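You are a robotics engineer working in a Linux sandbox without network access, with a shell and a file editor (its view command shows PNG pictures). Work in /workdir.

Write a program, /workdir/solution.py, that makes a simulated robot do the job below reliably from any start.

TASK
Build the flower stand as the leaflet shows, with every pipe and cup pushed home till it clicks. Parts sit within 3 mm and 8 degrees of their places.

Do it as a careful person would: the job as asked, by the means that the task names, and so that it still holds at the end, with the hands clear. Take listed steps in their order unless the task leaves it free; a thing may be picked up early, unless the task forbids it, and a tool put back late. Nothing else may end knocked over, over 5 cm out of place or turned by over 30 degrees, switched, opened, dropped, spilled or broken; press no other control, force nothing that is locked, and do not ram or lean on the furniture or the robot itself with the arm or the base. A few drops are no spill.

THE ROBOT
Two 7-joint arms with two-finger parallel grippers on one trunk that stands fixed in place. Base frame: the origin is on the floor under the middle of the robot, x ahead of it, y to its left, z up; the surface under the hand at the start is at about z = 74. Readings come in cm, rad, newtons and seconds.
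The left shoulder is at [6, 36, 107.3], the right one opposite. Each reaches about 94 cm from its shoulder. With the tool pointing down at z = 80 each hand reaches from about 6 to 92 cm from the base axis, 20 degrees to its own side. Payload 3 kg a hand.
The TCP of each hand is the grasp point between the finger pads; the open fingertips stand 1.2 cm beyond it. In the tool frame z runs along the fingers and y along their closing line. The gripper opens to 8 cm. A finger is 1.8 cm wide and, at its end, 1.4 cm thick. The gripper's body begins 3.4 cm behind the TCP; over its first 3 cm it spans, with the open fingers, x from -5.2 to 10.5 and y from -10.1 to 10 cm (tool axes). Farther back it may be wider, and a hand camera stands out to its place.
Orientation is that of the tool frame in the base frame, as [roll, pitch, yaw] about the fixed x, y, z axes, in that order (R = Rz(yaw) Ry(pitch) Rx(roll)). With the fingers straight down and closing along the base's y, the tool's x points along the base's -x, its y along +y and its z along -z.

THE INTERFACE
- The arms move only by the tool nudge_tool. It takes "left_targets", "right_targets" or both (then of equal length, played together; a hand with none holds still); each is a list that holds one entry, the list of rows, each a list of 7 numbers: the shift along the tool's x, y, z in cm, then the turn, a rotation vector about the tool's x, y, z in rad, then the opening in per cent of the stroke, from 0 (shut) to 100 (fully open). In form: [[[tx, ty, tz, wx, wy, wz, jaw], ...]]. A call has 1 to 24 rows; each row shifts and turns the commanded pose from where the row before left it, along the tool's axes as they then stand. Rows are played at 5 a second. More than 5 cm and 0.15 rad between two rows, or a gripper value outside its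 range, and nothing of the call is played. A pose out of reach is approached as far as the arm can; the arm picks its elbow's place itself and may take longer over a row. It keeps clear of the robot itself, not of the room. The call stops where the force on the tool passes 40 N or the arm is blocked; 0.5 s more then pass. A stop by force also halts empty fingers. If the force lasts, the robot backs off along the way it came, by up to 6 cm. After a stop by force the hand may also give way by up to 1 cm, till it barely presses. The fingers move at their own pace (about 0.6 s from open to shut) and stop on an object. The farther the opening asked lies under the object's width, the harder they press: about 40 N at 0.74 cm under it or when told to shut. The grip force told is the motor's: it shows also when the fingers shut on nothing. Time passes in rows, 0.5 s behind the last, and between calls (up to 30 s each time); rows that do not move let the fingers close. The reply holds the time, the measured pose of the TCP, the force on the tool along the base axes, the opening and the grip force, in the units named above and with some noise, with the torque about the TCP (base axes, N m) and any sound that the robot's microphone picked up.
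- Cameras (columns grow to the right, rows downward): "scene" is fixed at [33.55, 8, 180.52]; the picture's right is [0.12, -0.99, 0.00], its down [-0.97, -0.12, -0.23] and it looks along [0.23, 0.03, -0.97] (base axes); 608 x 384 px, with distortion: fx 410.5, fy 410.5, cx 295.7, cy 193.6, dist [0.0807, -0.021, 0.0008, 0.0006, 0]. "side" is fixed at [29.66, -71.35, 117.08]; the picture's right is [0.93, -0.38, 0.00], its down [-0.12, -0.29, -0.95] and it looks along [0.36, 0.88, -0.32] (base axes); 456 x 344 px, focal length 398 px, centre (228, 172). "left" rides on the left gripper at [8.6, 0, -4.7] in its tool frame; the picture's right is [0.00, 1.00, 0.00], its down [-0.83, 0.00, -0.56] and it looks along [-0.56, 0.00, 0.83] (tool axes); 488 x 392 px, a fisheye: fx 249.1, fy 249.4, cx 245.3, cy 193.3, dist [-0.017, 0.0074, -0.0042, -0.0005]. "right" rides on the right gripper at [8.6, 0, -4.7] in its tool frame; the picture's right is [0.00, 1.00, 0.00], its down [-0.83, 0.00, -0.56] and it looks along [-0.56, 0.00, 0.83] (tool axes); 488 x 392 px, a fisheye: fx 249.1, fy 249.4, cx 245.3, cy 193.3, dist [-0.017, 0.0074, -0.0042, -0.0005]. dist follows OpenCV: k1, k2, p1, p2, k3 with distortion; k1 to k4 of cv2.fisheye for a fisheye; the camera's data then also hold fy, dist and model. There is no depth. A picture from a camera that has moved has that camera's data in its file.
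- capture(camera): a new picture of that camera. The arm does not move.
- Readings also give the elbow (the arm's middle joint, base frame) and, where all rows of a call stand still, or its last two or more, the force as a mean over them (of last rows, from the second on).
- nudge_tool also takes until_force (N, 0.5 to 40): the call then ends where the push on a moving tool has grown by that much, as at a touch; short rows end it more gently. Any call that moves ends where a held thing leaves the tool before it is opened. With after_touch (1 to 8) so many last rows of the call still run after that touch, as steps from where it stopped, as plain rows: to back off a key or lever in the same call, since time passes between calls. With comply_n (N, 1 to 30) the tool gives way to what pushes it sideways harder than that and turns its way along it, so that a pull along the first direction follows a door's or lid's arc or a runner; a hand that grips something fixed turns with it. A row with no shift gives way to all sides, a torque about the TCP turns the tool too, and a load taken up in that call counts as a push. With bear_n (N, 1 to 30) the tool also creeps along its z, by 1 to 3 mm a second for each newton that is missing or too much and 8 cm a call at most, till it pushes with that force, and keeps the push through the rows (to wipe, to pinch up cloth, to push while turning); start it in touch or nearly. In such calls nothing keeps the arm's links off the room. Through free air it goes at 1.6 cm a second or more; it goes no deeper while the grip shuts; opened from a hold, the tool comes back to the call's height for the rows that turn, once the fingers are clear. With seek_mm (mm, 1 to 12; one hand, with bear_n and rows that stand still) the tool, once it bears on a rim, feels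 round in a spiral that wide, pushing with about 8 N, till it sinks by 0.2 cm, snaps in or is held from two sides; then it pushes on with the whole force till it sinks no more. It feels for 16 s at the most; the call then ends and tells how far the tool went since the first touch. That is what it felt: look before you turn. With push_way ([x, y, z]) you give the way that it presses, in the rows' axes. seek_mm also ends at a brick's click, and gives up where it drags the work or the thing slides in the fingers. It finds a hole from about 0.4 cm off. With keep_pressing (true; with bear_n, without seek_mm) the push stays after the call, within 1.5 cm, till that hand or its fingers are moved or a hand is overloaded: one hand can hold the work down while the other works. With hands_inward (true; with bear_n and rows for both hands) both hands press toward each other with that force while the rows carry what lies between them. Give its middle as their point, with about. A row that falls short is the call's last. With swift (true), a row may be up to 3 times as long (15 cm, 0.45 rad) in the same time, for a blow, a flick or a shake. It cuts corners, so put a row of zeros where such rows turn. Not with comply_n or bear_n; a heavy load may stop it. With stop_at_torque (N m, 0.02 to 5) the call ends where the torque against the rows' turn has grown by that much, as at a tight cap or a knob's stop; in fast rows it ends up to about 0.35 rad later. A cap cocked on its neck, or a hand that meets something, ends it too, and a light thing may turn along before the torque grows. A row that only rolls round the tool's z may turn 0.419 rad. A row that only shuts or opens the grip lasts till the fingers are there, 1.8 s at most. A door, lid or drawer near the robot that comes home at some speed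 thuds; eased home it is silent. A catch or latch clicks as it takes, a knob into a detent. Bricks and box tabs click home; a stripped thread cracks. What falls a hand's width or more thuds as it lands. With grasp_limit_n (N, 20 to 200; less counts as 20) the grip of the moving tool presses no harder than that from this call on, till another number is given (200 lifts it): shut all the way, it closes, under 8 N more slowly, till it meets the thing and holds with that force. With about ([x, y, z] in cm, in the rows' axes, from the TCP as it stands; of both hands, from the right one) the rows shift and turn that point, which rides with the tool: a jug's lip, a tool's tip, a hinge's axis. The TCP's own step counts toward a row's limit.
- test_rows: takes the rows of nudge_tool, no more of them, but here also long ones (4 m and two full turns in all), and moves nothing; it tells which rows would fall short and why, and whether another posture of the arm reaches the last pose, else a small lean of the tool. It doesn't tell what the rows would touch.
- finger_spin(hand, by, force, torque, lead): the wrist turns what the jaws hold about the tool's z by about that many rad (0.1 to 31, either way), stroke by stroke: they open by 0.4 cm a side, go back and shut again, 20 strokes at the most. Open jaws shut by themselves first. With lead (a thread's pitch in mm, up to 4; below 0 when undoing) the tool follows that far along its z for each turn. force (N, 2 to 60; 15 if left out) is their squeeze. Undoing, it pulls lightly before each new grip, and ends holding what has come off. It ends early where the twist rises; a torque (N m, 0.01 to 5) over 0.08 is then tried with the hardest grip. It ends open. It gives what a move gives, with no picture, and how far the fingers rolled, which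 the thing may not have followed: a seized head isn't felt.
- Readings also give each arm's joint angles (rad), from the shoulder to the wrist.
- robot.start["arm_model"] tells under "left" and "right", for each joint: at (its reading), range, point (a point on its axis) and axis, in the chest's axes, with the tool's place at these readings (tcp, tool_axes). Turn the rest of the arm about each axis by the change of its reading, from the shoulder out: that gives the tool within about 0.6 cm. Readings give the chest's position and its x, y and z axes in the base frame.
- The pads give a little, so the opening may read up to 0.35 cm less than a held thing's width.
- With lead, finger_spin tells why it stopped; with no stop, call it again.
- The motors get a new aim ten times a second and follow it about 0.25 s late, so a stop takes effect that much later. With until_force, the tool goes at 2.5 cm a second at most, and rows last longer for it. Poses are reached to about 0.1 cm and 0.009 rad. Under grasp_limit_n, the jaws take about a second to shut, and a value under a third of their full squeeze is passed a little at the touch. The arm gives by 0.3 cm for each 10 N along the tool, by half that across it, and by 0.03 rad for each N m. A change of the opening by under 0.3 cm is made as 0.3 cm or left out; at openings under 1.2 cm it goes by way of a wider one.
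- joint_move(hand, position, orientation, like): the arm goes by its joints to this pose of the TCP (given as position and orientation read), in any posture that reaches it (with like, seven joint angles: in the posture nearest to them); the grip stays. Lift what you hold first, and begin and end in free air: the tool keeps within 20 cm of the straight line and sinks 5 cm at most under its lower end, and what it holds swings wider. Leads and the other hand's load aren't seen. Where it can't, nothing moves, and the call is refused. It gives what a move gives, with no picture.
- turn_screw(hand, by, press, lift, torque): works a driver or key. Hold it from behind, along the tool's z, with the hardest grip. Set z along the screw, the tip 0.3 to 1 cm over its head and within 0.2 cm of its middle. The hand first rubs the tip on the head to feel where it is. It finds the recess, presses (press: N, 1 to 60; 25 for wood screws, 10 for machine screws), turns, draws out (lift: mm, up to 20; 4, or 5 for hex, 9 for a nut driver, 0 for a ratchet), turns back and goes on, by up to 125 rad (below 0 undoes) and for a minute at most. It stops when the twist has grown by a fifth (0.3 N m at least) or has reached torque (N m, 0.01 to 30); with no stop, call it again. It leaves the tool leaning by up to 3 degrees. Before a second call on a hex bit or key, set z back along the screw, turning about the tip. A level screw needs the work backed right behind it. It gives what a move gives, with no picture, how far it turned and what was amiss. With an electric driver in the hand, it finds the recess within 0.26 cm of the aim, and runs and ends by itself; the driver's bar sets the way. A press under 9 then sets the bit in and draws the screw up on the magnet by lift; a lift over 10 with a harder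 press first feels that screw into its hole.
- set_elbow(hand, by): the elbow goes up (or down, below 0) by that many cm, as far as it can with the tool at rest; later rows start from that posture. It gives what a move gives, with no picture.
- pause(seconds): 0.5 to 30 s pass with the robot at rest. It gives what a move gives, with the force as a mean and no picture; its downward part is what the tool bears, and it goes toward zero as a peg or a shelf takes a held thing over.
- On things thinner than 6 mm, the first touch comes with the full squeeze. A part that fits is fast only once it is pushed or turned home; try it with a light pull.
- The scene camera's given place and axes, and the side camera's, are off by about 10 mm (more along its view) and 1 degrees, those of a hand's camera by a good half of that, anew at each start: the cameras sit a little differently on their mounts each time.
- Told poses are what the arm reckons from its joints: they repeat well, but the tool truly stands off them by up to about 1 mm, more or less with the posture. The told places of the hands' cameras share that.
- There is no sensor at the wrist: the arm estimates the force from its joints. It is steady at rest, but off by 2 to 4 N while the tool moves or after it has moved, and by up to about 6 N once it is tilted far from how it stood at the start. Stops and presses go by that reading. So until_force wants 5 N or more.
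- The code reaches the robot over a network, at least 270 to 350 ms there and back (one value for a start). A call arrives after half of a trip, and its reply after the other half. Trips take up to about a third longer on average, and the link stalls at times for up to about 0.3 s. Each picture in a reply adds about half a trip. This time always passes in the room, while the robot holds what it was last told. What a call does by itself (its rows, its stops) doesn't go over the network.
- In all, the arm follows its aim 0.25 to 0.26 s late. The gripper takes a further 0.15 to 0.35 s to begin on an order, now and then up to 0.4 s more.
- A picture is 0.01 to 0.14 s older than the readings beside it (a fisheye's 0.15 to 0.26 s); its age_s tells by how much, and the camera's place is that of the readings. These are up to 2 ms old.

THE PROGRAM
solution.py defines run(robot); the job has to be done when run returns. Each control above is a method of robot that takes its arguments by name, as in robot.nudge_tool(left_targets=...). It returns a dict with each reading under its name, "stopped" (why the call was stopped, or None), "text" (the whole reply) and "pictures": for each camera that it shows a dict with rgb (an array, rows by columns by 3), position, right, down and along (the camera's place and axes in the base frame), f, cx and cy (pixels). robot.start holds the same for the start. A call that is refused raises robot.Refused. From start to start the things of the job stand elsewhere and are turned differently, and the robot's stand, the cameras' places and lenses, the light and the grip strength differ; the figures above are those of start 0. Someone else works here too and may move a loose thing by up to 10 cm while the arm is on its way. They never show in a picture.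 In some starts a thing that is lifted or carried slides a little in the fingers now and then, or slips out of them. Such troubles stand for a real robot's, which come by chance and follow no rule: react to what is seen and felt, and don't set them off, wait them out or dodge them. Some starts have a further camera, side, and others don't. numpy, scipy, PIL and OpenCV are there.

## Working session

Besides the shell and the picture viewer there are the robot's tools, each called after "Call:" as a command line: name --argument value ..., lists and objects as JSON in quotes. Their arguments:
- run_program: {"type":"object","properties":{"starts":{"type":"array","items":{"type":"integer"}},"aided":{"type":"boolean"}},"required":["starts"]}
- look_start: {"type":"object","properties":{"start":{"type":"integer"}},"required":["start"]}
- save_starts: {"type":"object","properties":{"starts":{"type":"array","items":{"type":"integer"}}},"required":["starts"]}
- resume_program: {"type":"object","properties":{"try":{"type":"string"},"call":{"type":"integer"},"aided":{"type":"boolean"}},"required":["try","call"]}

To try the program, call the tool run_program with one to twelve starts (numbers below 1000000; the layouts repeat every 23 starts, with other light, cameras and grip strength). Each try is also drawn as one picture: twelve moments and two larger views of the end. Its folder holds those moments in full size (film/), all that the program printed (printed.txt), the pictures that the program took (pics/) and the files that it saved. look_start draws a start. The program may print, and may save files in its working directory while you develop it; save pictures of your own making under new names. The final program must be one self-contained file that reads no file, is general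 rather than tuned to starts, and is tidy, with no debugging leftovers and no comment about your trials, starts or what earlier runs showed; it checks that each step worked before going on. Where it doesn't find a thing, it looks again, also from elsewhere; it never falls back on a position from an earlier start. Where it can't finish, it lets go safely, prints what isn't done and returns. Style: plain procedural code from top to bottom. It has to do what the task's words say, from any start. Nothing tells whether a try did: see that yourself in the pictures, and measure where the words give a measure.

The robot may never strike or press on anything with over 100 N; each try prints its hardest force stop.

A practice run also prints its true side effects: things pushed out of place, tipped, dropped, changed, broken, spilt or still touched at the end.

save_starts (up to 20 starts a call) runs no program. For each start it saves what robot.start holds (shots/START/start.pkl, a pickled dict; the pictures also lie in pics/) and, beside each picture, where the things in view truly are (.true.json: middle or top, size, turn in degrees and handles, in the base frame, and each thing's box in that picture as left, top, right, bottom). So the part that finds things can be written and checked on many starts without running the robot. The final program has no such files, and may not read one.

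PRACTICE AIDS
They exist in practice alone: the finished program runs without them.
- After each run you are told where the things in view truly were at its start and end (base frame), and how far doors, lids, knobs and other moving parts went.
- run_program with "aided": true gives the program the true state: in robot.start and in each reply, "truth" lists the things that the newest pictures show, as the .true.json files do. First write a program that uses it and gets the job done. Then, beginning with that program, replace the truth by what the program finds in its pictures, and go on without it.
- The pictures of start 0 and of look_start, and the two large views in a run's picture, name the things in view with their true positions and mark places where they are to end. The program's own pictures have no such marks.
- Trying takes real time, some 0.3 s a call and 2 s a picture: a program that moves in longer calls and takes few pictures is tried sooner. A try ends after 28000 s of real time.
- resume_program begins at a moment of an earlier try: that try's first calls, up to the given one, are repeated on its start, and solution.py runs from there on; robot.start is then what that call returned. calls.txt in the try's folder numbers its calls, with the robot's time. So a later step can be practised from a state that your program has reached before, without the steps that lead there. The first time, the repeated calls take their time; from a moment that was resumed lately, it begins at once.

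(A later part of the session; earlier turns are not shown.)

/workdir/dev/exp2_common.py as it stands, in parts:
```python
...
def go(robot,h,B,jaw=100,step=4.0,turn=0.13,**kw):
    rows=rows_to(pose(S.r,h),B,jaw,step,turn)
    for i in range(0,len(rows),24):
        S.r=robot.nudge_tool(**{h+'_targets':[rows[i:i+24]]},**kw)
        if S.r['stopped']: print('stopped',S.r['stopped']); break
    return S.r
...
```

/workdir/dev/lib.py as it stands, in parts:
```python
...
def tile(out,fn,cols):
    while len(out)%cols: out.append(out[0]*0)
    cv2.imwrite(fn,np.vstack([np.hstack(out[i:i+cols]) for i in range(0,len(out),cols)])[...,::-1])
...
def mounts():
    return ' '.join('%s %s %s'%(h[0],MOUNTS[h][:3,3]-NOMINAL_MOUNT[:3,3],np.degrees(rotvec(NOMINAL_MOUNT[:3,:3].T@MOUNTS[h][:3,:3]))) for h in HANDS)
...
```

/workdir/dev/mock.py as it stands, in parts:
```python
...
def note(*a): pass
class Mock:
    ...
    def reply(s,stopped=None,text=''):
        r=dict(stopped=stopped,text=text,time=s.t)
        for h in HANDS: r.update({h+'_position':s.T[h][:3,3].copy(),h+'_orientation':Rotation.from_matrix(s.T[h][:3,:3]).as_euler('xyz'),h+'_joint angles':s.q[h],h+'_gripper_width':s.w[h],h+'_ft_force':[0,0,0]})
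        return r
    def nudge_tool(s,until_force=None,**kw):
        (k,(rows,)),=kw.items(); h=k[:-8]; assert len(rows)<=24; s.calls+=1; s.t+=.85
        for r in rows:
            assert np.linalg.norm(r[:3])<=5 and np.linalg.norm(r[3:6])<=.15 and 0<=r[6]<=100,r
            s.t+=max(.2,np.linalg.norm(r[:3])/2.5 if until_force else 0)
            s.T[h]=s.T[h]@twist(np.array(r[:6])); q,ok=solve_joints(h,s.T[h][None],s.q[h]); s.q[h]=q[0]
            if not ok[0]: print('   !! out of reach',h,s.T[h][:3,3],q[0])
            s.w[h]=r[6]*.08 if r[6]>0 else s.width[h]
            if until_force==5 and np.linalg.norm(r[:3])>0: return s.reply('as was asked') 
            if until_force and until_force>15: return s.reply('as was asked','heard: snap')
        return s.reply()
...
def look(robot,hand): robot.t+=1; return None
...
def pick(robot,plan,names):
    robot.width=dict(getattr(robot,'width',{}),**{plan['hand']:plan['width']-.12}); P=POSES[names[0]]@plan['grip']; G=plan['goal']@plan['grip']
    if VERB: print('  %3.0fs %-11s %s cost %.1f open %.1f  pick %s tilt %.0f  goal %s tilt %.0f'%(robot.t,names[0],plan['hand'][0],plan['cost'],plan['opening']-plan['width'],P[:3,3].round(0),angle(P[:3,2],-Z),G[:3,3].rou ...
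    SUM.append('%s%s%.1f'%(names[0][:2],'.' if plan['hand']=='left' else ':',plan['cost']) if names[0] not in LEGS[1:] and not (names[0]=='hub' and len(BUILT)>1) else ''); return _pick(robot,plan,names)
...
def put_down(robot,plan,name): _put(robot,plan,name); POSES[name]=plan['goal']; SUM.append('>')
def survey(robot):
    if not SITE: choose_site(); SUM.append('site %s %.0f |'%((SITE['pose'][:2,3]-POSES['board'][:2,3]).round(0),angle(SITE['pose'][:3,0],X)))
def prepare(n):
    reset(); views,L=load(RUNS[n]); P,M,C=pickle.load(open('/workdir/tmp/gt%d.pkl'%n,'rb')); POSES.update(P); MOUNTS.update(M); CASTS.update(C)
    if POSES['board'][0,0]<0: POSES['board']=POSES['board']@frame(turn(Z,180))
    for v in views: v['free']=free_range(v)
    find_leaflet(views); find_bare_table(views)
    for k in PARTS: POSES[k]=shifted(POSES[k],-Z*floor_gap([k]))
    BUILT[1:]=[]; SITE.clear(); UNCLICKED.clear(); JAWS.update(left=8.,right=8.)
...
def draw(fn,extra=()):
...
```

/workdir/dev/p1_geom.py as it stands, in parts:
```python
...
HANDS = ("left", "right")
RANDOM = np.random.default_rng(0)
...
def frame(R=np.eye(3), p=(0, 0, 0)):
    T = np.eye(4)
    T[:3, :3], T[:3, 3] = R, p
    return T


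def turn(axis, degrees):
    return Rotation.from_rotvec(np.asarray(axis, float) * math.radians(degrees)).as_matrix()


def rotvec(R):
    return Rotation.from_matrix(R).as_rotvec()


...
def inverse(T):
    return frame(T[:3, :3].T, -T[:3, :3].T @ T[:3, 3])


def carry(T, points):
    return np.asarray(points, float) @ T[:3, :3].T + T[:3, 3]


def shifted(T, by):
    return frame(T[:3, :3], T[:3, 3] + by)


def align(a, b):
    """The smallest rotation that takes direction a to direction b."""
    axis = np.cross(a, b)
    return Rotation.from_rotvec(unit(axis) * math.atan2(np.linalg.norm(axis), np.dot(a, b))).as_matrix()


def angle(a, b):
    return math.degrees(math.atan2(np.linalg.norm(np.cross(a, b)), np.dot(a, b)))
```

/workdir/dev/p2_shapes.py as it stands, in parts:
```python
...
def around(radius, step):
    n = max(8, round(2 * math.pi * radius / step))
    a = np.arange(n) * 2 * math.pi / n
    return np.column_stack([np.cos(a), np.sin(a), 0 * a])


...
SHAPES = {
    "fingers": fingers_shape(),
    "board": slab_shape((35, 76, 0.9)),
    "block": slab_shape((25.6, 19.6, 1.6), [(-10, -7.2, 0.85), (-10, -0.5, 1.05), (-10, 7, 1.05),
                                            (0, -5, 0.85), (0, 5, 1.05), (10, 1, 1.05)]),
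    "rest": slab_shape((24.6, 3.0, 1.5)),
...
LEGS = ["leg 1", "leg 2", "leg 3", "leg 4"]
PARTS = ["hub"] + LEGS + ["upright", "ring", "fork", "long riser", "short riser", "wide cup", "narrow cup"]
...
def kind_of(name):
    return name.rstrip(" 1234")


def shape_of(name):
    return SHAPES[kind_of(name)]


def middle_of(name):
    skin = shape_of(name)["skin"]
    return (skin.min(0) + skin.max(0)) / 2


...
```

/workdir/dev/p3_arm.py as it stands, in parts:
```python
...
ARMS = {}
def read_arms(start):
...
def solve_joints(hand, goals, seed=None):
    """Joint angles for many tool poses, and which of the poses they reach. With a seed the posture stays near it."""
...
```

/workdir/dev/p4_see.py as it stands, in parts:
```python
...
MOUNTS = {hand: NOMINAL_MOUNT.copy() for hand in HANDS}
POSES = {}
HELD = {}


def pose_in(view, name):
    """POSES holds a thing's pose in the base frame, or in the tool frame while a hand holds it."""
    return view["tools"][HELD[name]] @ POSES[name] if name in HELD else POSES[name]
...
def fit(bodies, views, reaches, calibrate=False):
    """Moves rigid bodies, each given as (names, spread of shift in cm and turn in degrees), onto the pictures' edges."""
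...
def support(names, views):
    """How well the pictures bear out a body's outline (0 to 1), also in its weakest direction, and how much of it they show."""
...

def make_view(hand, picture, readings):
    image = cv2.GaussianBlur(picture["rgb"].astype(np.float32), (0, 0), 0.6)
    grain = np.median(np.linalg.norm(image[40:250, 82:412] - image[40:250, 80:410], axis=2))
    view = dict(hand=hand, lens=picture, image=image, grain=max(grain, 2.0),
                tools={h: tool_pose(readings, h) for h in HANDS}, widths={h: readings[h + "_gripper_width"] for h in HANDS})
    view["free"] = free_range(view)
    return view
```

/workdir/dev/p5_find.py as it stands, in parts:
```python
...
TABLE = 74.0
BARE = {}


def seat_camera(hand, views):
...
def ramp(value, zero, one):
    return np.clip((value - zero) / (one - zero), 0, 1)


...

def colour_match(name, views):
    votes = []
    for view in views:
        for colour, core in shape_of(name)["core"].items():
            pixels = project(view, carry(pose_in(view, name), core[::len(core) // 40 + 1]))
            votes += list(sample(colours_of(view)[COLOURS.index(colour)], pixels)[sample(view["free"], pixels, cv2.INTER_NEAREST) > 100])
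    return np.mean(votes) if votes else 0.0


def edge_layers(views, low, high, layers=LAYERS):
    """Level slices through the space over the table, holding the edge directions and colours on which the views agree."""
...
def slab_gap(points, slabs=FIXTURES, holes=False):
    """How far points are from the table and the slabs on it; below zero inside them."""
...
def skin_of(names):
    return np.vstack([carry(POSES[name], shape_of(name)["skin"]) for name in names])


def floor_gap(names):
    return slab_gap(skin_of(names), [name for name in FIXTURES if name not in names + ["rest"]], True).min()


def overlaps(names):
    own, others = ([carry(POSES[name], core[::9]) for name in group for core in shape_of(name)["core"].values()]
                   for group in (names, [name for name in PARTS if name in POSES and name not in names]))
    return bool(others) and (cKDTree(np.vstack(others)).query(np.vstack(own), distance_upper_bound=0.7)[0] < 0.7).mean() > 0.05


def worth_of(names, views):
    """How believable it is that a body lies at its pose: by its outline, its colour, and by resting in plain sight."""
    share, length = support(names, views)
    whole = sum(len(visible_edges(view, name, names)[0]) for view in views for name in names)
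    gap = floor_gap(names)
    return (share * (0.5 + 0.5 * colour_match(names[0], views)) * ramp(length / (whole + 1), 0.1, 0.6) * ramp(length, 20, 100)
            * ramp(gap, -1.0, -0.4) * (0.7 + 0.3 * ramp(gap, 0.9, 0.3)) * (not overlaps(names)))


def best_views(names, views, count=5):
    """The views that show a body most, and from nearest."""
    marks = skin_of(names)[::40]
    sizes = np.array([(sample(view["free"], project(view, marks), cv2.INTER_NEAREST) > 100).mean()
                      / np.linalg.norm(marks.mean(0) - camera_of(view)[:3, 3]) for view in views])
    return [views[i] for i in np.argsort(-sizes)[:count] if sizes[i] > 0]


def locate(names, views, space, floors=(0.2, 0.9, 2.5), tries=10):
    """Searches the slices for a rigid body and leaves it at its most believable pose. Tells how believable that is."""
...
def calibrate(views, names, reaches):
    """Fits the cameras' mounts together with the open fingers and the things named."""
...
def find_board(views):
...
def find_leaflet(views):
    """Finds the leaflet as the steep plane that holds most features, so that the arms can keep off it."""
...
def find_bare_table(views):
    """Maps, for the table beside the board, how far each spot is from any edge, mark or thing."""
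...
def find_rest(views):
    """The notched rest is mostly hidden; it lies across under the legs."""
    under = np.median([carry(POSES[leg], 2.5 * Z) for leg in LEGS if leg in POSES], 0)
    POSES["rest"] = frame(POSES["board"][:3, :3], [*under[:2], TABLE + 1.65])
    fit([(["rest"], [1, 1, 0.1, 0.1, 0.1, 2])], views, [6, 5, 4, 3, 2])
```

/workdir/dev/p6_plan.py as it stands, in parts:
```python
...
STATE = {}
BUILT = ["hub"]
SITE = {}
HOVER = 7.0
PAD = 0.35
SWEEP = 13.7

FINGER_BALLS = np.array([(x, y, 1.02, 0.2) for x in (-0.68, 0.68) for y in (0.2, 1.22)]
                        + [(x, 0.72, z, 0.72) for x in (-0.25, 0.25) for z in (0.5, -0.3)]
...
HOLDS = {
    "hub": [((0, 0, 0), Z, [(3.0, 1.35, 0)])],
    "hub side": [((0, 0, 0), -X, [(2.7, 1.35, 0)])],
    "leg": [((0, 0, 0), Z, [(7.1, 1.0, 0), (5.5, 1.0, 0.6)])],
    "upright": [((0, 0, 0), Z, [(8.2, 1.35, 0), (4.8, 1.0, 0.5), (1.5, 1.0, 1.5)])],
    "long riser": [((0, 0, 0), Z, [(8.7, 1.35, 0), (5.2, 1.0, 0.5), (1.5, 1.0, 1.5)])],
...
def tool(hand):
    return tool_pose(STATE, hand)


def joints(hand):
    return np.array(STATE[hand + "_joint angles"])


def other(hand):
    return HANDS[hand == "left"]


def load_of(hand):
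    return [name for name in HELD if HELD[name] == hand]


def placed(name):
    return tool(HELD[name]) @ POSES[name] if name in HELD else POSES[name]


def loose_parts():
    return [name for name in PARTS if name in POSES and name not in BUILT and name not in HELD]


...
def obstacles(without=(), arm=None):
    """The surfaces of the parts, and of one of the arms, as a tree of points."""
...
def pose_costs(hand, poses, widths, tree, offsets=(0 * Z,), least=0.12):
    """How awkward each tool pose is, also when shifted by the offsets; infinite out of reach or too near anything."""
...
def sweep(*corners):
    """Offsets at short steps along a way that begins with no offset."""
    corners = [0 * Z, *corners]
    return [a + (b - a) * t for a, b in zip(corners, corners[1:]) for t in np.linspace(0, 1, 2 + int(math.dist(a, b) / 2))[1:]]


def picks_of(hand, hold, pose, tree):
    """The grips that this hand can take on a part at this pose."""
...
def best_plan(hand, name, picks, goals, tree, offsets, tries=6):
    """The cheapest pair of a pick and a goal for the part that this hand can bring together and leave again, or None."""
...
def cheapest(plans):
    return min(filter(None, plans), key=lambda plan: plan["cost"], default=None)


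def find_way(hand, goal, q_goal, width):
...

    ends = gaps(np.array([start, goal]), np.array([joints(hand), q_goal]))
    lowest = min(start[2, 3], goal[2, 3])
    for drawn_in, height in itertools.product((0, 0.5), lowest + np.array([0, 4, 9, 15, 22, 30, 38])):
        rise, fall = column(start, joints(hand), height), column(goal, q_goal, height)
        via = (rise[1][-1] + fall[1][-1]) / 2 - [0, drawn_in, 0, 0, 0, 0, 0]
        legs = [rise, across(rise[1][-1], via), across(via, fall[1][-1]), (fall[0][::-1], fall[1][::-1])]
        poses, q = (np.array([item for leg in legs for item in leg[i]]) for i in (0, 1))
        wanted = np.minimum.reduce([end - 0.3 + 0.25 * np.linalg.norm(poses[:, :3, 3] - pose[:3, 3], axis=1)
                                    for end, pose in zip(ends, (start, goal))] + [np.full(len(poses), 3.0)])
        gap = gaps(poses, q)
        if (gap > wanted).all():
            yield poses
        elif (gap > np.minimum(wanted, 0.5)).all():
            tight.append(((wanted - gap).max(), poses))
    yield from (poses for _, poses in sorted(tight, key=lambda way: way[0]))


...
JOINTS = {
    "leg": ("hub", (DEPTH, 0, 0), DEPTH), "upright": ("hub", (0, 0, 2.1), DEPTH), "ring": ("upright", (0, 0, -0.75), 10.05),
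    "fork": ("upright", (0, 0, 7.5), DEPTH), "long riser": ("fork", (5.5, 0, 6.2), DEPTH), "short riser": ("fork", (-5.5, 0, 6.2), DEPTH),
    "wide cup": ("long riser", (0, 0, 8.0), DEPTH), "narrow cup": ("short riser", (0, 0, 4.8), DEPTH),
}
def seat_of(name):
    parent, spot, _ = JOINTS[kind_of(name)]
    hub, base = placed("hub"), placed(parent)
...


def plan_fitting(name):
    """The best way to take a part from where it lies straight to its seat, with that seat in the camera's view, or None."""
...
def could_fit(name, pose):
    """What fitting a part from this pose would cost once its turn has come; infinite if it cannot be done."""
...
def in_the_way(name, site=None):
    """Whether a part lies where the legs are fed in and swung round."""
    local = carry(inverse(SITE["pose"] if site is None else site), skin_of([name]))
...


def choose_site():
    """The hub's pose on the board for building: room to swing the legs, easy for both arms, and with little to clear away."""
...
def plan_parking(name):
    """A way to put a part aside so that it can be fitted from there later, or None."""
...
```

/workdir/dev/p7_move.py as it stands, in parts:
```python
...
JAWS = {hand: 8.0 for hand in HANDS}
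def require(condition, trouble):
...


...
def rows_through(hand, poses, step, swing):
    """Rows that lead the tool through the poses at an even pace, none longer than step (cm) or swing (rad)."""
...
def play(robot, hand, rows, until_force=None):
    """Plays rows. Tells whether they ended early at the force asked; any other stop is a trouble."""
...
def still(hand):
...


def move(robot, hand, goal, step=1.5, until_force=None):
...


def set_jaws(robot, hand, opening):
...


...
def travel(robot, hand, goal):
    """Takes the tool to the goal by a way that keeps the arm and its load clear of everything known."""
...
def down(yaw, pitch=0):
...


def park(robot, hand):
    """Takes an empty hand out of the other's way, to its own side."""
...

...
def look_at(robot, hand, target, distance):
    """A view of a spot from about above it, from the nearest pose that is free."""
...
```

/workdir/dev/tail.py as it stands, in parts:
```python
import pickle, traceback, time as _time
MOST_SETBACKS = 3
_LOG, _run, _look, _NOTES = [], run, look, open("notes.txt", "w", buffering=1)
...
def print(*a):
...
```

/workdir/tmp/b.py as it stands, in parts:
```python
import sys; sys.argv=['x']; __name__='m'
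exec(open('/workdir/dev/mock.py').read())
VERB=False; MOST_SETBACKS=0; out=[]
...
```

View /workdir/tmp/a.png

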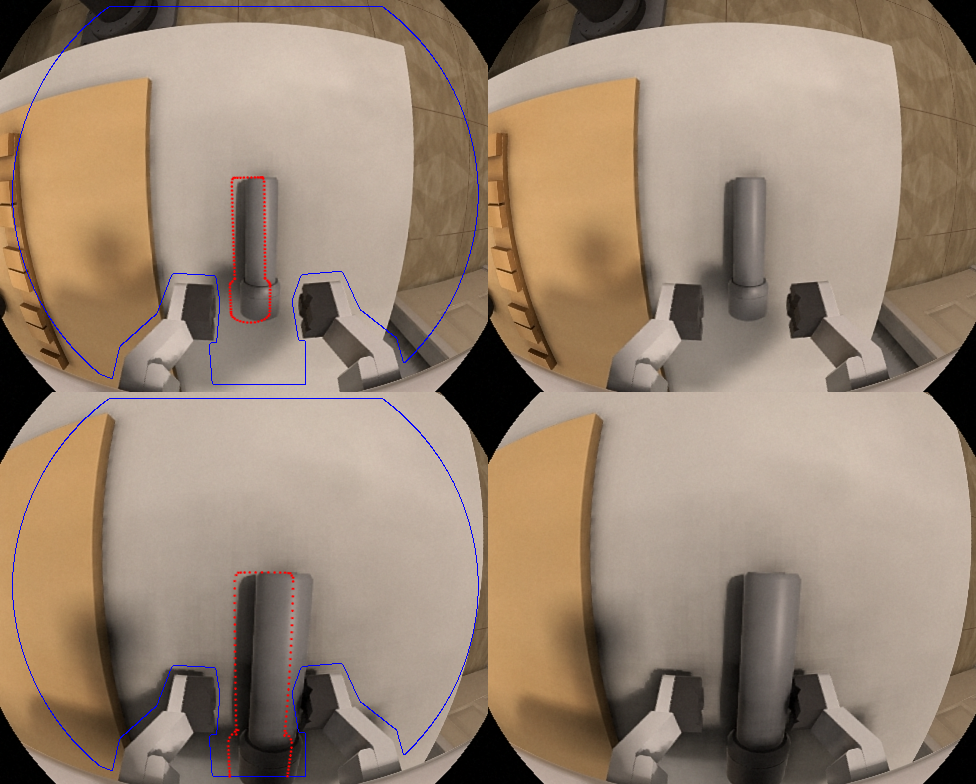

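```bash
cd /workdir/dev; python3 - <<'EOF'
p='/workdir/dev/p4_see.py'; s=open(p).read()
s=s.replace('''def make_view(''','''def track(names, views, spread, nudges=()):
    """Fits a body from where it is believed to be and, while the pictures bear that out poorly, from nearby poses too."""
    believed, best, best_share = {name: POSES[name] for name in names}, None, -1
    for nudge in [np.eye(4), *nudges]:
        POSES.update({name: nudge @ believed[name] for name in names})
        fit([(names, spread)], views, [10, 8, 6, 4, 3, 3, 2, 2])
        share = support(names, views)[0]
        if share > best_share + 0.06:
            best, best_share = {name: POSES[name] for name in names}, share
        if best_share > 0.66:
            break
    POSES.update(best)
    return best_share


def make_view(''')
s=s.replace('''HELD = {}

''','''HELD = {}
ROLLED = [frame(p=r * way) for r in (0.9, 2.0) for way in around(r, 1)]
SLID = [frame(turn(Y, pitch), (x, 0, z)) for pitch in (0, 12, -12, 25, -25) for x, z in ((0, 0), (0.7, 0), (-0.7, 0), (0, 0.7), (0, -0.7))][1:]

''',1)
open(p,'w').write(s)

p='/workdir/dev/p5_find.py'; s=open(p).read()
s=s.replace('''BARE = {}
''','''BARE = {}
DOUBTED = []
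''')
s=s.replace('''def colour_match(name, views):
    votes = []
    for view in views:
''','''def colour_match(names, views):
    votes = []
    for view, name in itertools.product(views, names):
''')
s=s.replace('''    gap = floor_gap(names)
    return (share * (0.5 + 0.5 * colour_match(names[0], views)) * ramp(length / (whole + 1), 0.1, 0.6) * ramp(length, 20, 100)
            * ramp(gap, -1.0, -0.4) * (0.7 + 0.3 * ramp(gap, 0.9, 0.3)) * (not overlaps(names)))
''','''    gap, middle = floor_gap(names), carry(POSES[names[0]], middle_of(names[0]))
    doubts = sum(kind == kind_of(names[0]) and math.dist(spot, middle) < 2.5 for kind, spot in DOUBTED)
    return (share * (0.5 + 0.5 * colour_match(names, views)) * ramp(length / (whole + 1), 0.1, 0.6) * ramp(length, 20, 100)
            * ramp(gap, -1.0, -0.4) * (0.7 + 0.3 * ramp(gap, 0.9, 0.3)) * (not overlaps(names)) * 0.8 ** doubts)
''')
s=s.replace('''    return bool(others) and (''','''    return names[0] in PARTS and bool(others) and (''')
open(p,'w').write(s)

p='/workdir/dev/p6_plan.py'; s=open(p).read()
s=s.replace('''        wanted = np.minimum.reduce([end - 0.3 + 0.25 * np.linalg.norm(poses[:, :3, 3] - pose[:3, 3], axis=1)
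                                    for end, pose in zip(ends, (start, goal))] + [np.full(len(poses), 3.0)])
        gap = gaps(poses, q)
        if (gap > wanted).all():
            yield poses
        elif (gap > np.minimum(wanted, 0.5)).all():
''','''        gone = np.linalg.norm(poses[:, :3, 3] - np.array([start, goal])[:, None, :3, 3], axis=2)
        wanted = np.minimum((ends[:, None] - 0.3 + 0.25 * gone).min(0), 3.0)
        needed = np.minimum((ends[:, None] - 0.4 + 0.03 * gone).min(0), 0.5)
        gap = gaps(poses, q)
        if (gap > wanted).all():
            yield poses
        elif (gap > needed).all():
''')
s=s.replace('''SWEEP = 13.7
''','''SWEEP = 13.7
SHOVE = 3.5
''')
s+='''

def plan_shove(name):
    """Where shut fingers can come down beside a hemmed-in part and push it into the open, or None."""
    pose, skin, others, plans = POSES[name], skin_of([name])[::5], obstacles([name]), []
    places = [(carry(pose, origin + height * axis), radius, cost) for origin, axis, spots in HOLDS[kind_of(name)] for height, radius, cost in spots]
    for azimuth in range(0, 360, 30):
        way = turn(Z, azimuth) @ X
        moved = np.vstack([skin + share * SHOVE * way for share in (0.3, 0.65, 1)])
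        toward_edge = way @ POSES["board"][:3, 0] < 0 and carry(inverse(POSES["board"]), moved)[:, 0].min() < 2 - SHAPES["board"]["half"][0]
        if toward_edge or slab_gap(moved + 0.4 * Z).min() < 0 or others.query(moved)[0].min() < 0.5:
            continue
        after = [picks_of(hand, kind_of(name), shifted(pose, 0.7 * SHOVE * way), others) for hand in HANDS]
        if not any(after):
            continue
        starts, costs = zip(*[(frame(down(azimuth + flip, pitch), centre - (radius + 1.3) * way + (1.22 + high) * Z), cost + 3 * high + abs(pitch) / 15)
                              for (centre, radius, cost), high, flip, pitch in itertools.product(places, (-0.3, 0.1, 0.35, 0.6), (0, 180), (0, -12, 12))])
        for hand in HANDS:
            total = (np.array(costs) + min(picks["cost"].min() for picks in after if picks)
                     + pose_costs(hand, np.array(starts), 0, obstacles(), [0 * Z] + sweep(HOVER * Z), 0.05)[0]
                     + pose_costs(hand, np.array(starts), 0, others, sweep(SHOVE * way), 0.05)[0])
            if np.isfinite(total.min()):
                plans.append(dict(hand=hand, grip=inverse(pose) @ starts[total.argmin()], way=way, cost=total.min()))
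    return cheapest(plans)
'''
open(p,'w').write(s)
EOF
cat > p8_job.py <<'EOF'


# ---------------------------------------------------------------- the job

SEARCH_ORDER = ["block"] + LEGS + ["hub", "wide cup", "narrow cup", "ring", "upright", "fork", "long riser", "short riser"]
UNCLICKED = []
TAKEN_AT = {}
RAISED = 0.5
MOST_SETBACKS = 12
MOST_STEPS = 90


def body_of(name):
    """The names of the things that move as one with this one."""
    return list(BUILT) if name == "hub" else [name]


def top_of_stand():
    return skin_of(BUILT)[:, 2].max() if "hub" in POSES else TABLE


def first_look(robot):
    """Finds the board, and how the cameras sit on their mounts."""
    views = [make_view(hand, robot.start["pictures"][hand], robot.start) for hand in HANDS if hand in robot.start["pictures"]]
    for x, y in ((64, 22), (52, 28), (74, 18)):
        views += [look_at(robot, hand, np.array([x, side * y, TABLE]), 46) for hand, side in (("right", -1), ("left", 1))]
        if find_board(views):
            return views
    del POSES["board"]
    require(False, "the work board is not in sight")


def find_again(name, views):
    """Fits a thing near its last known pose. Tells how believable it is there."""
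    names = body_of(name)
    near = best_views(names, views)
    fit([(names, [0.5, 0.5, 0.2, 4, 4, 6] if name in PARTS and len(names) == 1 else [0.5, 0.5, 0.2, 0.3, 0.3, 3])], near, [4, 3, 2, 2])
    return worth_of(names, near)


def find_in_seat(name, views):
    """Counts a part as set in if it left the fingers at its seat and is seen to sit there."""
    seat, last = seat_of(name), POSES[name]
    off = carry(inverse(seat), last[:3, 3])
    if math.hypot(*off[:2]) < 0.8 and off[2] < JOINTS[kind_of(name)][2] + 1.5 and angle(last[:3, 2], seat[:3, 2]) < 20:
        POSES[name] = frame(align(last[:3, 2], seat[:3, 2]) @ last[:3, :3], seat[:3, 3])
        share = track([name], best_views([name], views), [0.2, 0.2, 0.2, 1, 1, 8 if name == "fork" else 1])
        note("in seat", name, share, carry(inverse(seat), POSES[name][:3, 3]))  # DEV
        if share > 0.45 and math.dist(POSES[name][:3, 3], seat[:3, 3]) < (0.5 if name == "ring" else 1.2):
            BUILT.append(name)
            UNCLICKED.extend([name] * (name != "ring"))


def survey(robot):
    """Looks over the table from twelve places, other ones after each setback, and finds every thing that lies there."""
    first = "block" not in POSES
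    earlier, views = first_look(robot) if first else [], []
    jitter = np.append(RANDOM.uniform(-4, 4, 2), 0) * (STATE["setbacks"] > 0)
    for hand, lanes in (("right", (-8, -26, -45)), ("left", (38, 20, 3))):
        park(robot, other(hand))
        for x, y in zip((-10, 8, 8, -10, -10, 8), np.repeat(lanes, 2)):
            views.append(look_at(robot, hand, POSES["board"][:3, 3] + [x, y, 0] + jitter, 31 + max(0, top_of_stand() - 92)))
    if first:
        calibrate(earlier + views, ["board"], [8, 6, 4, 3, 2, 2])
    if "leaflet" not in POSES:
        find_leaflet(earlier + views)
    if not UNCLICKED and len(BUILT) < len(PARTS) and PARTS[len(BUILT)] in POSES and "hub" in POSES:
        find_again("hub", views)
        find_in_seat(PARTS[len(BUILT)], views)
    names = [name for name in SEARCH_ORDER if name == "hub" or name not in BUILT]
    worths = {name: find_again(name, views) if name in POSES else 0 for name in names}
    note("again", *["%s %.2f" % item for item in worths.items()])  # DEV
    unsure = {name: {part: POSES.pop(part) for part in body_of(name) if part in POSES} for name in names if worths[name] < 0.5}
    space = edge_layers(views, POSES["board"][:2, 3] - [27, 70], POSES["board"][:2, 3] + [33, 60]) if unsure else None
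    for name, before in unsure.items():
        POSES.update(before)
        worth = locate(body_of(name), views, space, [0.9] if name == "block" else (0.2, 0.9, 2.5))
        note("found", name, worth, carry(POSES[name], middle_of(name)), angle(POSES[name][:3, 2], Z))  # DEV
        lasting = before and (name == "block" or len(before) > 1)
        if worth < max(worths[name] + 0.1, 0.4 if lasting else 0.3):
            POSES.update(before)
            if worths[name] < 0.3 and not lasting:
                print("I do not see the %s." % name)
                del POSES[name]
    if first:
        calibrate(views, [name for name in POSES if name != "leaflet"], [3, 2, 2, 2])
    if "rest" not in POSES and any(leg in POSES for leg in LEGS):
        find_rest(views)
    find_bare_table(views)
    require("block" in POSES and "hub" in POSES, "the hub or the block is not in sight")
    if not SITE:
        choose_site()


def confirm(names, views):
    """Fits a resting thing, and the loose things round it, to close pictures, which must bear them out."""
    name, loose = names[0], names[0] in loose_parts()
    middle = carry(placed(name), middle_of(name))
    share = track(names, views, [0.5, 0.5, 0.2, 4, 4, 6] if loose else [0.5, 0.5, 0.15, 0.6, 0.6, 3], ROLLED if loose or name == "hub" else ())
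    if loose:
        POSES[name] = shifted(POSES[name], -Z * np.clip(floor_gap(names), -0.5, 0.5))
        fit([(names, [0.3, 0.3, 0.05, 2, 2, 3])], views, [4, 3, 2, 2])
    note("confirm", name, share, carry(placed(name), middle_of(name)) - middle)  # DEV
    if share < 0.4:
        DOUBTED.append((kind_of(name), middle))
    require(share >= 0.4, "the %s is not where it was" % name)
    tree = cKDTree(carry(placed(name), shape_of(name)["skin"]))
    for part in loose_parts() if len(views) == 1 else []:
        if part != name and tree.query(skin_of([part])[::10])[0].min() < 12 and support([part], views)[1] > 60:
            share = track([part], views, [0.2, 0.2, 0.1, 1, 1, 2], ROLLED[:8])
            note("neighbour", part, share)  # DEV
            require(share > 0.35, "the %s is not where it was" % part)


def take_hold(hand, names):
    for name in names:
        POSES[name], HELD[name] = inverse(tool(hand)) @ POSES[name], hand


def hover_over(robot, plan, names, opening):
    """Brings the hand over a thing, set as planned, and checks the thing's place from there."""
    hand = plan["hand"]
    park(robot, other(hand))
    JAWS[hand] = opening
    travel(robot, hand, shifted(placed(names[0]) @ plan["grip"], HOVER * Z))
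    views = [look(robot, hand)]
    confirm(names, views)
    return views


def pick(robot, plan, names):
    """Grips a thing as planned. Returns False, with nothing touched, if a closer look calls for another plan."""
    hand, grip, name = plan["hand"], plan["grip"], names[0]
    note("pick", name, hand, plan["cost"], (placed(name) @ grip)[:3, 3], angle((placed(name) @ grip)[:3, 2], -Z), (plan["goal"] @ grip)[:3, 3], angle((plan["goal"] @ grip)[:3, 2], -Z))  # DEV
    views = hover_over(robot, plan, names, plan["opening"])
    goal = placed(name) @ grip
    if np.isinf(pose_costs(hand, goal[None], JAWS[hand], obstacles(), [0 * Z] + sweep(HOVER * Z), -0.05)[0][0]):
        return False
    touched = play(robot, hand, rows_through(hand, [shifted(goal, 4 * Z), goal], 0.5, 0.04) + still(hand), 12)
    require(not touched, "the fingers met something beside the %s" % name)
    confirm(names, views + [look(robot, hand)])
    goal = placed(name) @ grip
    note("pick correction", name, carry(inverse(tool(hand)), goal[:3, 3]))  # DEV
    require(math.dist(goal[:3, 3], tool(hand)[:3, 3]) < 1.0, "the %s has moved" % name)
    if math.dist(goal[:3, 3], tool(hand)[:3, 3]) > 0.08:
        move(robot, hand, frame(tool(hand)[:3, :3], goal[:3, 3]), 0.3)
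    set_jaws(robot, hand, 0)
    require(abs(STATE[hand + "_gripper_width"] + 0.15 - plan["width"]) < 0.45, "the fingers missed the %s" % name)
    if name in HELD:
        POSES[name] = placed(name)
    take_hold(hand, names)
    return True


def lift(robot, hand, height=HOVER):
    move(robot, hand, shifted(tool(hand), height * Z))


def carry_to(robot, hand, goal):
    """Lifts what the hand has just gripped and takes it to the goal, noting the way back."""
    TAKEN_AT[hand] = tool(hand)
    lift(robot, hand)
    travel(robot, hand, goal)


def check_hold(hand, name, view):
    """Measures how a part lies in the fingers."""
    require(STATE[hand + "_gripper_width"] > 1.0, "the %s has slipped from the fingers" % name)
    before = POSES[name]  # DEV
    share = track(body_of(name), [view], [0.3, 0.08, 0.3, 2, 6, 2], SLID)
    note("hold", name, share, (inverse(before) @ POSES[name])[:3, 3], np.degrees(rotvec(POSES[name][:3, :3] @ before[:3, :3].T)))  # DEV
    require(share > 0.4, "the %s has shifted in the fingers" % name)


def push_on(hand, way, free):
    return float((np.array(free) - STATE[hand + "_ft_force"]) @ way)


def advance(robot, hand, way, distance, step, until_force):
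    """Goes along a line till the force has grown by so much. Tells whether it has."""
    return play(robot, hand, rows_through(hand, [shifted(tool(hand), distance * way)], step, 1), until_force)


def ease_off(robot, hand, way, free):
    for _ in range(3):
        if push_on(hand, way, free) > 5:
            move(robot, hand, shifted(tool(hand), -0.04 * push_on(hand, way, free) * way), 0.3)


def release(hand):
    TAKEN_AT.pop(hand, None)
    for name in load_of(hand):
        POSES[name] = placed(name)
        del HELD[name]


def let_go(robot, hand, opening):
    release(hand)
    set_jaws(robot, hand, opening)
    lift(robot, hand)


def put_down(robot, plan, name):
    hand = plan["hand"]
    carry_to(robot, hand, shifted(plan["goal"] @ inverse(POSES[name]), HOVER * Z))
    check_hold(hand, name, look(robot, hand))
    touched = move(robot, hand, shifted(plan["goal"] @ inverse(POSES[name]), 0.6 * Z), 0.5, 10)
    require(not touched or (placed(name) - plan["goal"])[2, 3] < 1.5, "the %s met something on its way down" % name)
    require(touched or advance(robot, hand, -Z, 1.4, 0.12, 5), "nothing bears the %s" % name)
    let_go(robot, hand, plan["opening"])


def sight_seat(hand, name, views):
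    """Measures the held part and the part that is to take it in the same pictures."""
    parent = JOINTS[kind_of(name)][0]
    check_hold(hand, name, views[-1])
    before = seat_of(name)  # DEV
    if support(BUILT, views)[1] > 40:
        share = track(BUILT, views, [0.3, 0.3, 0.3, 3, 3, 3] if "hub" in HELD else [0.4, 0.4, 0.12, 0.3, 0.3, 1.5], ROLLED[:8])
        if parent != "hub":
            fit([([parent], [0.1, 0.1, 0.08, 0.4, 0.4, 0.7])], views, [3, 2, 2, 2])
        note("seat", name, share, support([parent], views), seat_of(name)[:3, 3], seat_of(name)[:3, 3] - before[:3, 3])  # DEV
        require(share > 0.3, "the stand is not where it was")


def push_home(robot, hand, name, free, clicks):
    """Pushes a part that is in its socket, harder each time, till it clicks."""
    way = -seat_of(name)[:3, 2]
    for force in (22, 28, 34):
        if STATE["clicks"] == clicks:
            advance(robot, hand, way, 2.2, 0.1, max(5, force - push_on(hand, way, free)))
            note("push", name, push_on(hand, way, free), STATE["clicks"] - clicks)  # DEV
    ease_off(robot, hand, way, free)


def leave_in_seat(robot, plan, name, clicked):
    """Lets go of a part in its seat, from now on a part of the stand."""
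    seat, pose = seat_of(name), placed(name)
    let_go(robot, plan["hand"], plan["opening"])
    POSES[name] = frame(align(pose[:3, 2], seat[:3, 2]) @ pose[:3, :3], seat[:3, 3])
    if "hub" in HELD:
        take_hold(HELD["hub"], [name])
    if name not in BUILT:
        BUILT.append(name)
    UNCLICKED[:] = [] if clicked else [name]


def insert(robot, plan, name):
    """Brings the held part to its seat, feels it in, pushes it home and lets go."""
    hand, depth, spin = plan["hand"], JOINTS[kind_of(name)][2], inverse(seat_of(name)) @ plan["goal"]

    def tool_at(out):
        return seat_of(name) @ frame(p=out * Z) @ spin @ inverse(POSES[name])

    def still_out():
        return carry(inverse(seat_of(name)), placed(name)[:3, 3])[2]

    carry_to(robot, hand, shifted(tool_at(depth + 1), 4 * Z))
    views = [look(robot, hand)]
    sight_seat(hand, name, views)
    room = pose_costs(hand, tool_at(0)[None], STATE[hand + "_gripper_width"], obstacles([name]), least=-0.1)[0][0]
    require(np.isfinite(room), "the %s lies badly in the fingers" % name)
    require(not move(robot, hand, tool_at(depth + 1), 0.5, 10), "the %s met something on its way in" % name)
    clicks = STATE["clicks"]
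    for aside in [0 * X] + [r * (turn(Z, a) @ X) for r in (0.17, 0.35) for a in (0, 180, 90, 270)]:
        sight_seat(hand, name, views + [look(robot, hand)])
        aside = seat_of(name)[:3, :3] @ aside
        require(not move(robot, hand, shifted(tool_at(depth + 0.5), aside), 0.3, 10), "the %s met something on its way in" % name)
        note("aim", name, carry(inverse(seat_of(name)), placed(name)[:3, 3]), angle(placed(name)[:3, 2], seat_of(name)[:3, 2]))  # DEV
        free = STATE[hand + "_ft_force"]
        for out in np.arange(0.15, depth, 3.0)[::-1]:
            if play(robot, hand, rows_through(hand, [shifted(tool_at(out), aside)], 0.2, 1), 7):
                break
        note("probe", name, carry(inverse(seat_of(name)), placed(name)[:3, 3]), STATE[hand + "_ft_force"], free)  # DEV
        if still_out() < 1.15:
            break
        move(robot, hand, tool_at(depth + 1), 0.5)
    require(still_out() < 1.15, "the %s does not go in" % name)
    del TAKEN_AT[hand]
    if name == "ring":
        advance(robot, hand, -Z, 1.5, 0.12, 6)
        require(still_out() < 0.5, "the ring does not go down")
    elif name != "fork":
        push_home(robot, hand, name, free, clicks)
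    leave_in_seat(robot, plan, name, name == "ring" or STATE["clicks"] > clicks)


def press(robot, name):
    """Takes a part that stands loose in its socket anew, the fork by its middle and lined up with the legs, and pushes it home."""
    hold, bracing, pose = "fork collar" if name == "fork" else kind_of(name), "right" if name in LEGS else None, placed(name)
    plan = cheapest(best_plan(hand, name, picks_of(hand, hold, pose, obstacles(arm=bracing)), [pose], obstacles([name], bracing), [])
                    for hand in HANDS if hand != bracing)
    require(plan, "the %s cannot be taken in its socket" % name)
    hand, clicks = plan["hand"], STATE["clicks"]
    if pick(robot, plan, [name]):
        pose, free = placed(name), STATE[hand + "_ft_force"]
        bar = pose[:3, 0] @ placed("hub")[:3, :3]
        askew = (math.degrees(math.atan2(bar[1], bar[0])) + 45) % 90 - 45
        note("askew", askew)  # DEV
        if name == "fork" and abs(askew) > 0.8:
            move(robot, hand, pose @ frame(turn(Z, -askew)) @ inverse(POSES[name]), 0.3)
        push_home(robot, hand, name, free, clicks)
        leave_in_seat(robot, plan, name, STATE["clicks"] > clicks)
        require(not UNCLICKED, "the %s did not click" % name)


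def shove(robot, plan, name):
    """Pushes a part a little way with shut fingers, then looks where it has come to lie."""
    hand = plan["hand"]
    hover_over(robot, plan, [name], 4.0)
    set_jaws(robot, hand, 0)
    start = POSES[name] @ plan["grip"]
    if play(robot, hand, rows_through(hand, [shifted(start, 4 * Z), shifted(start, -0.1 * Z)], 0.3, 0.04), 6):
        lift(robot, hand, 0.12)
    advance(robot, hand, plan["way"], SHOVE + 0.4, 0.2, 12)
    lift(robot, hand)
    survey(robot)


def put_aside(robot, names):
    """Moves one of these parts, or else a neighbour that hems it in, to where it is in no one's way and easy to take."""
    tree = cKDTree(skin_of(names))
    others = [name for name in loose_parts() + (BUILT if len(BUILT) == 1 else []) if name not in names]
    gaps = {name: tree.query(skin_of([name])[::5])[0].min() for name in others}
    for name in names + sorted((name for name in others if gaps[name] < 5), key=gaps.get):
        plan = plan_parking(name)
        if plan:
            print("Putting the %s aside." % name)
            if pick(robot, plan, [name]):
                put_down(robot, plan, name)
            return
    plan = plan_shove(names[0])
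    require(plan, "the %s cannot be taken" % names[0])
    print("Pushing the %s into the open." % names[0])
    shove(robot, plan, names[0])


def turn_to_site():
    """How many degrees the hub has to turn for its next socket to face the left hand."""
    now, wanted = placed("hub")[:3, 0], SITE["pose"][:3, 0]
    return math.degrees(math.atan2(np.cross(now, wanted)[2], now @ wanted))


def bring_hub(robot):
    goals = [SITE["pose"] @ frame(turn(Z, spin)) for spin in ((0, -90, 90, 180) if len(BUILT) == 1 else (0, -45, -90))]
    plan = cheapest(best_plan(hand, "hub", picks_of(hand, "hub", POSES["hub"], obstacles()), goals, obstacles(BUILT), sweep(HOVER * Z))
                    for hand in HANDS)
    if plan is None:
        require(len(BUILT) == 1, "the stand cannot be brought back")
        put_aside(robot, ["hub"])
    elif pick(robot, plan, body_of("hub")):
        put_down(robot, plan, "hub")


def fit_leg(robot, name):
    """The right hand turns the next free socket toward the left hand and backs the hub while that one pushes a leg in."""
    if len(BUILT) == 1:
        POSES["hub"] = POSES["hub"] @ frame(turn(Z, 90 * round(turn_to_site() / 90)))
    brace = best_plan("right", "hub", picks_of("right", "hub side", POSES["hub"], obstacles()), [shifted(SITE["pose"], RAISED * Z)],
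                      obstacles(BUILT), sweep(HOVER * Z))
    require(brace, "the hub cannot be held")
    if not pick(robot, brace, body_of("hub")):
        return
    start, degrees = shifted(placed("hub"), RAISED * Z), turn_to_site()
    way = [frame(turn(Z, degrees * t) @ start[:3, :3], start[:3, 3] + t * (SITE["pose"] - start)[:3, 3] * [1, 1, 0]) for t in np.linspace(0, 1, 20)]
    play(robot, "right", rows_through("right", [pose @ inverse(POSES["hub"]) for pose in way], 0.6, 0.08) + still("right"))
    if name in UNCLICKED:
        press(robot, name)
    else:
        plan = plan_fitting(name)
        require(plan, "the left hand cannot bring a leg to the hub")
        if pick(robot, plan, [name]):
            insert(robot, plan, name)
    if name in BUILT and not UNCLICKED:
        POSES["hub"] = POSES["hub"] @ frame(turn(Z, -90))
    move(robot, "right", shifted(tool("right"), Z * (start[2, 3] - RAISED - placed("hub")[2, 3])), 0.2)
    let_go(robot, "right", brace["opening"])


def next_step(robot):
    """Does the next thing that the leaflet asks for, or the next thing needed to make room for it."""
    name = UNCLICKED[0] if UNCLICKED else PARTS[len(BUILT)]
    require(name in POSES, "the %s is not in sight" % name)
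    if name in LEGS:
        blocking = [part for part in loose_parts() if in_the_way(part)]
        if blocking:
            put_aside(robot, sorted(blocking, key=lambda part: -skin_of([part])[:, 2].max()))
        elif math.dist(POSES["hub"][:3, 3], SITE["pose"][:3, 3]) > 2.5 or len(BUILT) > 1 and not -20 < turn_to_site() < 110:
            bring_hub(robot)
        elif not UNCLICKED and np.isinf(could_fit(name, POSES[name])):
            put_aside(robot, [name])
        else:
            fit_leg(robot, name)
    elif UNCLICKED:
        press(robot, name)
    else:
        plan = plan_fitting(name)
        if plan is None:
            put_aside(robot, [name])
        elif pick(robot, plan, [name]):
            insert(robot, plan, name)


def free_hands(robot):
    """Puts what a hand still holds back where it came from, or else straight down, and lifts the hands clear."""
    for hand in HANDS:
        if load_of(hand):
            play(robot, hand, still(hand) * 3)
        if STATE[hand + "_gripper_width"] < 1.0:
            release(hand)
        elif hand in TAKEN_AT:
            goal = shifted(TAKEN_AT.pop(hand), HOVER * Z)
            lift(robot, hand, 3)
            travel(robot, hand, goal)
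        if load_of(hand):
            advance(robot, hand, -Z, tool(hand)[2, 3] - TABLE, 0.25, 6)
        if tool(hand)[2, 3] < 100 or load_of(hand):
            let_go(robot, hand, max(JAWS[hand], STATE[hand + "_gripper_width"] + (1.0 if JAWS[hand] == 0 else 0)))


def unfinished():
    return UNCLICKED + [name for name in PARTS if name not in BUILT]


def run(robot):
    read_arms(robot.start)
    STATE.update(robot.start, clicks=0, setbacks=0)
    lost = True
    for _ in range(MOST_STEPS):
        try:
            if lost and STATE["setbacks"]:
                free_hands(robot)
            if not unfinished() or STATE["setbacks"] > MOST_SETBACKS:
                for hand in HANDS:
                    park(robot, hand)
                break
            if lost:
                survey(robot)
                lost = False
            else:
                next_step(robot)
        except (RuntimeError, robot.Refused) as trouble:
            print("Setback: %s." % trouble)
            STATE["setbacks"] += 1
            lost = True
            if STATE["setbacks"] > MOST_SETBACKS + 3:
                break
    print("Not done: %s." % ", ".join(unfinished()) if unfinished() else "The flower stand is built.")
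EOF
sed -i 's/^MOST_SETBACKS = 3/MOST_SETBACKS = 5/' tail.py
python3 - <<'EOF'
p='/workdir/dev/mock.py'; s=open(p).read()
s=s.replace("if until_force==5 and np.linalg.norm(r[:3])>0: return s.reply('as was asked') ","if (until_force==5 or until_force==6 and len(rows)==13) and np.linalg.norm(r[:3])>0: return s.reply('as was asked') ")
s=s.replace("def survey(robot):","_shove=shove\ndef shove(robot,plan,name): robot.width=dict(getattr(robot,'width',{}),**{plan['hand']:0}); _shove(robot,plan,name); POSES[name]=shifted(POSES[name],2.5*plan['way']); SUM.append('shove %s %.1f'%(plan['way'],plan['cost']))\ndef survey(robot):")
s=s.replace("P=POSES[names[0]]@plan['grip']","P=placed(names[0])@plan['grip']")
open(p,'w').write(s)
EOF
(timeout 550 python3 mock.py 9 1 19 20 0 2 > ../tmp/m1.txt 2>&1 &) ; timeout 550 python3 mock.py 5 16 21 22 6 7 > ../tmp/m2.txt 2>&1; sleep 20; cat ../tmp/m1.txt ../tmp/m2.txt | sed 's/\[   !! out of reach\]/!/g' | cut -c1-400
```

```text
9 cpu 42 robot 638 calls 211 site [-2.  4.] 60 | ri:3.0 > hu.0.3 > hu:1.0 le.1.7 up:1.0 ri.1.6 fo:0.3 fo:0.5 lo:2.5 na:3.0 > [Pushing the short riser into the open.] shove [0. 1. 0.] 3.2 sh.1.2 wi:0.4 na:1.1
1 cpu 42 robot 618 calls 206 site [4. 0.] 90 | up:3.4 > ri.3.4 > hu.0.3 > hu:1.0 le.0.7 up:1.4 ri.1.6 fo:0.3 fo.0.5 lo:2.6 > lo:0.9 sh:1.2 wi:0.4 na:1.0
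19 cpu 38 robot 576 calls 193 site [-0.  1.] 90 | ri:3.5 > hu.0.3 > hu:1.0 le.0.8 up:0.8 ri.1.6 fo:0.3 fo:0.5 lo:1.2 sh:2.8 wi.0.4 na.1.4
20 cpu 39 robot 621 calls 205 site [2. 1.] 90 | wi:1.4 > up:2.4 > hu.0.3 > hu:1.0 le.0.9 up:1.0 ri.1.3 fo:0.3 fo:0.5 lo.1.5 sh.2.2 wi:0.4 na:1.0
0 cpu 56 robot 689 calls 228 site [-0. -0.] 90 | wi:0.9 > na:1.4 > up.4.2 > lo.3.0 > ri.3.6 > hu.0.3 > hu:1.0 le.0.7 up:1.9 ri.1.6 fo:0.6 fo.0.5 lo.1.0 sh:0.7 wi.0.4 na:0.7
5 cpu 31 robot 532 calls 178 site [2. 2.] 90 | up.2.5 > fo:2.9 > sh:2.6 > hu:0.3 > hu:1.0 le.1.0 up.0.9 ri.2.0 fo:1.5 fo.0.5 lo:1.2 [Setback: the right arm has no clear way.] [Setback: the long riser cannot be taken.] [Setback: the long riser cannot be taken.] [Not done: long riser, short riser, wide cup, narrow cup.]
16 cpu 38 robot 478 calls 164 site [4. 2.] 90 | ri:3.0 > hu:0.3 > hu:1.0 le.0.8 up:0.9 ri:1.6 fo:0.3 fo.0.5 lo.2.3 [Pushing the short riser into the open.] shove [0. 1. 0.] 3.0 sh:1.5 [Setback: the right arm has no clear way.] sh:1.7 [Setback: the right arm has no clear way.] sh:1.7 [Setback: the right arm has no clear way.] [Not done: short riser, wide cup, narrow cup.]
21 cpu 40 robot 661 calls 222 site [-4.  5.] 60 | wi:1.1 > na:3.0 > lo.3.8 > hu.0.5 > hu:1.0 le.0.7 up:3.6 ri.1.4 fo.4.7 > fo.1.8 fo.0.5 lo.1.4 sh:1.8 wi.0.4 na:0.6
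22 cpu 31 robot 334 calls 119 site [-4.  5.] 60 | wi:0.9 > ri:3.3 > hu.0.3 > hu:1.0 le.1.0 [Setback: the upright cannot be taken.] [Setback: the upright cannot be taken.] [Setback: the upright cannot be taken.] [Not done: upright, ring, fork, long riser, short riser, wide cup, narrow cup.]
6 cpu 34 robot 617 calls 206 site [4. 5.] 60 | wi.1.1 > hu:0.3 > hu:1.0 le.0.8 up.0.6 ri.1.5 fo:2.5 fo.0.5 lo:5.0 > lo:0.8 sh:2.4 wi.0.4 na:1.5
7 cpu 41 robot 613 calls 203 site [2. 2.] 90 | up:2.1 > ri:3.3 > hu.0.3 > hu:1.0 le.1.0 up:1.0 ri:1.5 fo:1.5 fo.0.5 lo:1.8 sh:1.7 wi:0.4 na.1.3
```

```bash
cd /workdir/dev; tail -1 ../tmp/m1.txt | cut -c1-300; cat > ../tmp/b.py <<'EOF'
import sys; A=[int(a) for a in sys.argv[1:]]; sys.argv=['x']; __name__='m'
exec(open('/workdir/dev/mock.py').read())
VERB=False; MOST_SETBACKS=0; out=[]
class Stop(Exception): pass
def free_hands(robot): raise Stop()
_travel=travel
def travel(robot,hand,goal): STATE['last']=(hand,goal); _travel(robot,hand,goal)
for n in A:
    prepare(n); SUM=[]; m=Mock(n)
    try: run(m)
    except Stop: pass
    out.append(draw('/workdir/tmp/a.png')[...,::-1])
    pickle.dump((POSES,HELD,BUILT,SITE,STATE,MOUNTS,BARE,JAWS,ARMS),open('/workdir/tmp/st%d.pkl'%n,'wb'))
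    h,g=STATE['last']; print(n,h,HELD,tool(h)[:3,3],tool(h)[:3,2],joints(h),'->',g[:3,3],g[:3,2],solve_joints(h,g[None]))
tile(out,'/workdir/tmp/a.png',2)
EOF
python3 ../tmp/b.py 5 16 22| grep -v Putting
```

```text
0 cpu 56 robot 689 calls 228 site [-0. -0.] 90 | wi:0.9 > na:1.4 > up.4.2 > lo.3.0 > ri.3.6 > hu.0.3 > hu:1.0 le.0.7 up:1.9 ri.1.6 fo:0.6 fo.0.5 lo.1.0 sh:0.7 wi.0.4 na:0.7
Setback: the right arm has no clear way.
5 right {'long riser': 'right'} [ 49.65 -13.27  84.18] [ 0.29 -0.78 -0.55] [-0.01  0.7   0.83  2.09 -1.27  1.62 -0.35] -> [ 67.93  -3.5  108.18] [ 0.43  0.25 -0.87] (array([[ 0.47,  0.24,  0.01,  1.92,  0.04,  0.46, -0.07]]), array([ True]))
Pushing the short riser into the open.
Setback: the right arm has no clear way.
16 right {} [ 64.59 -14.02  84.89] [ 0. -0. -1.] [ 0.39  0.54 -0.03  1.93  0.03  0.68 -1.23] -> [ 64.81 -13.02  83.44] [-0.62  0.16 -0.77] (array([[0.21, 0.95, 0.08, 1.21, 0.27, 1.59, 0.46]]), array([ True]))
Setback: the upright cannot be taken.
22 left {} [61.58  7.84 84.58] [-0.25 -0.43 -0.87] [0.27 0.6  0.1  1.84 0.6  0.9  0.97] -> [62.95 10.22 81.58] [-0.25 -0.43 -0.87] (array([[0.15, 0.68, 0.19, 1.8 , 0.53, 0.86, 0.96]]), array([ True]))
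```

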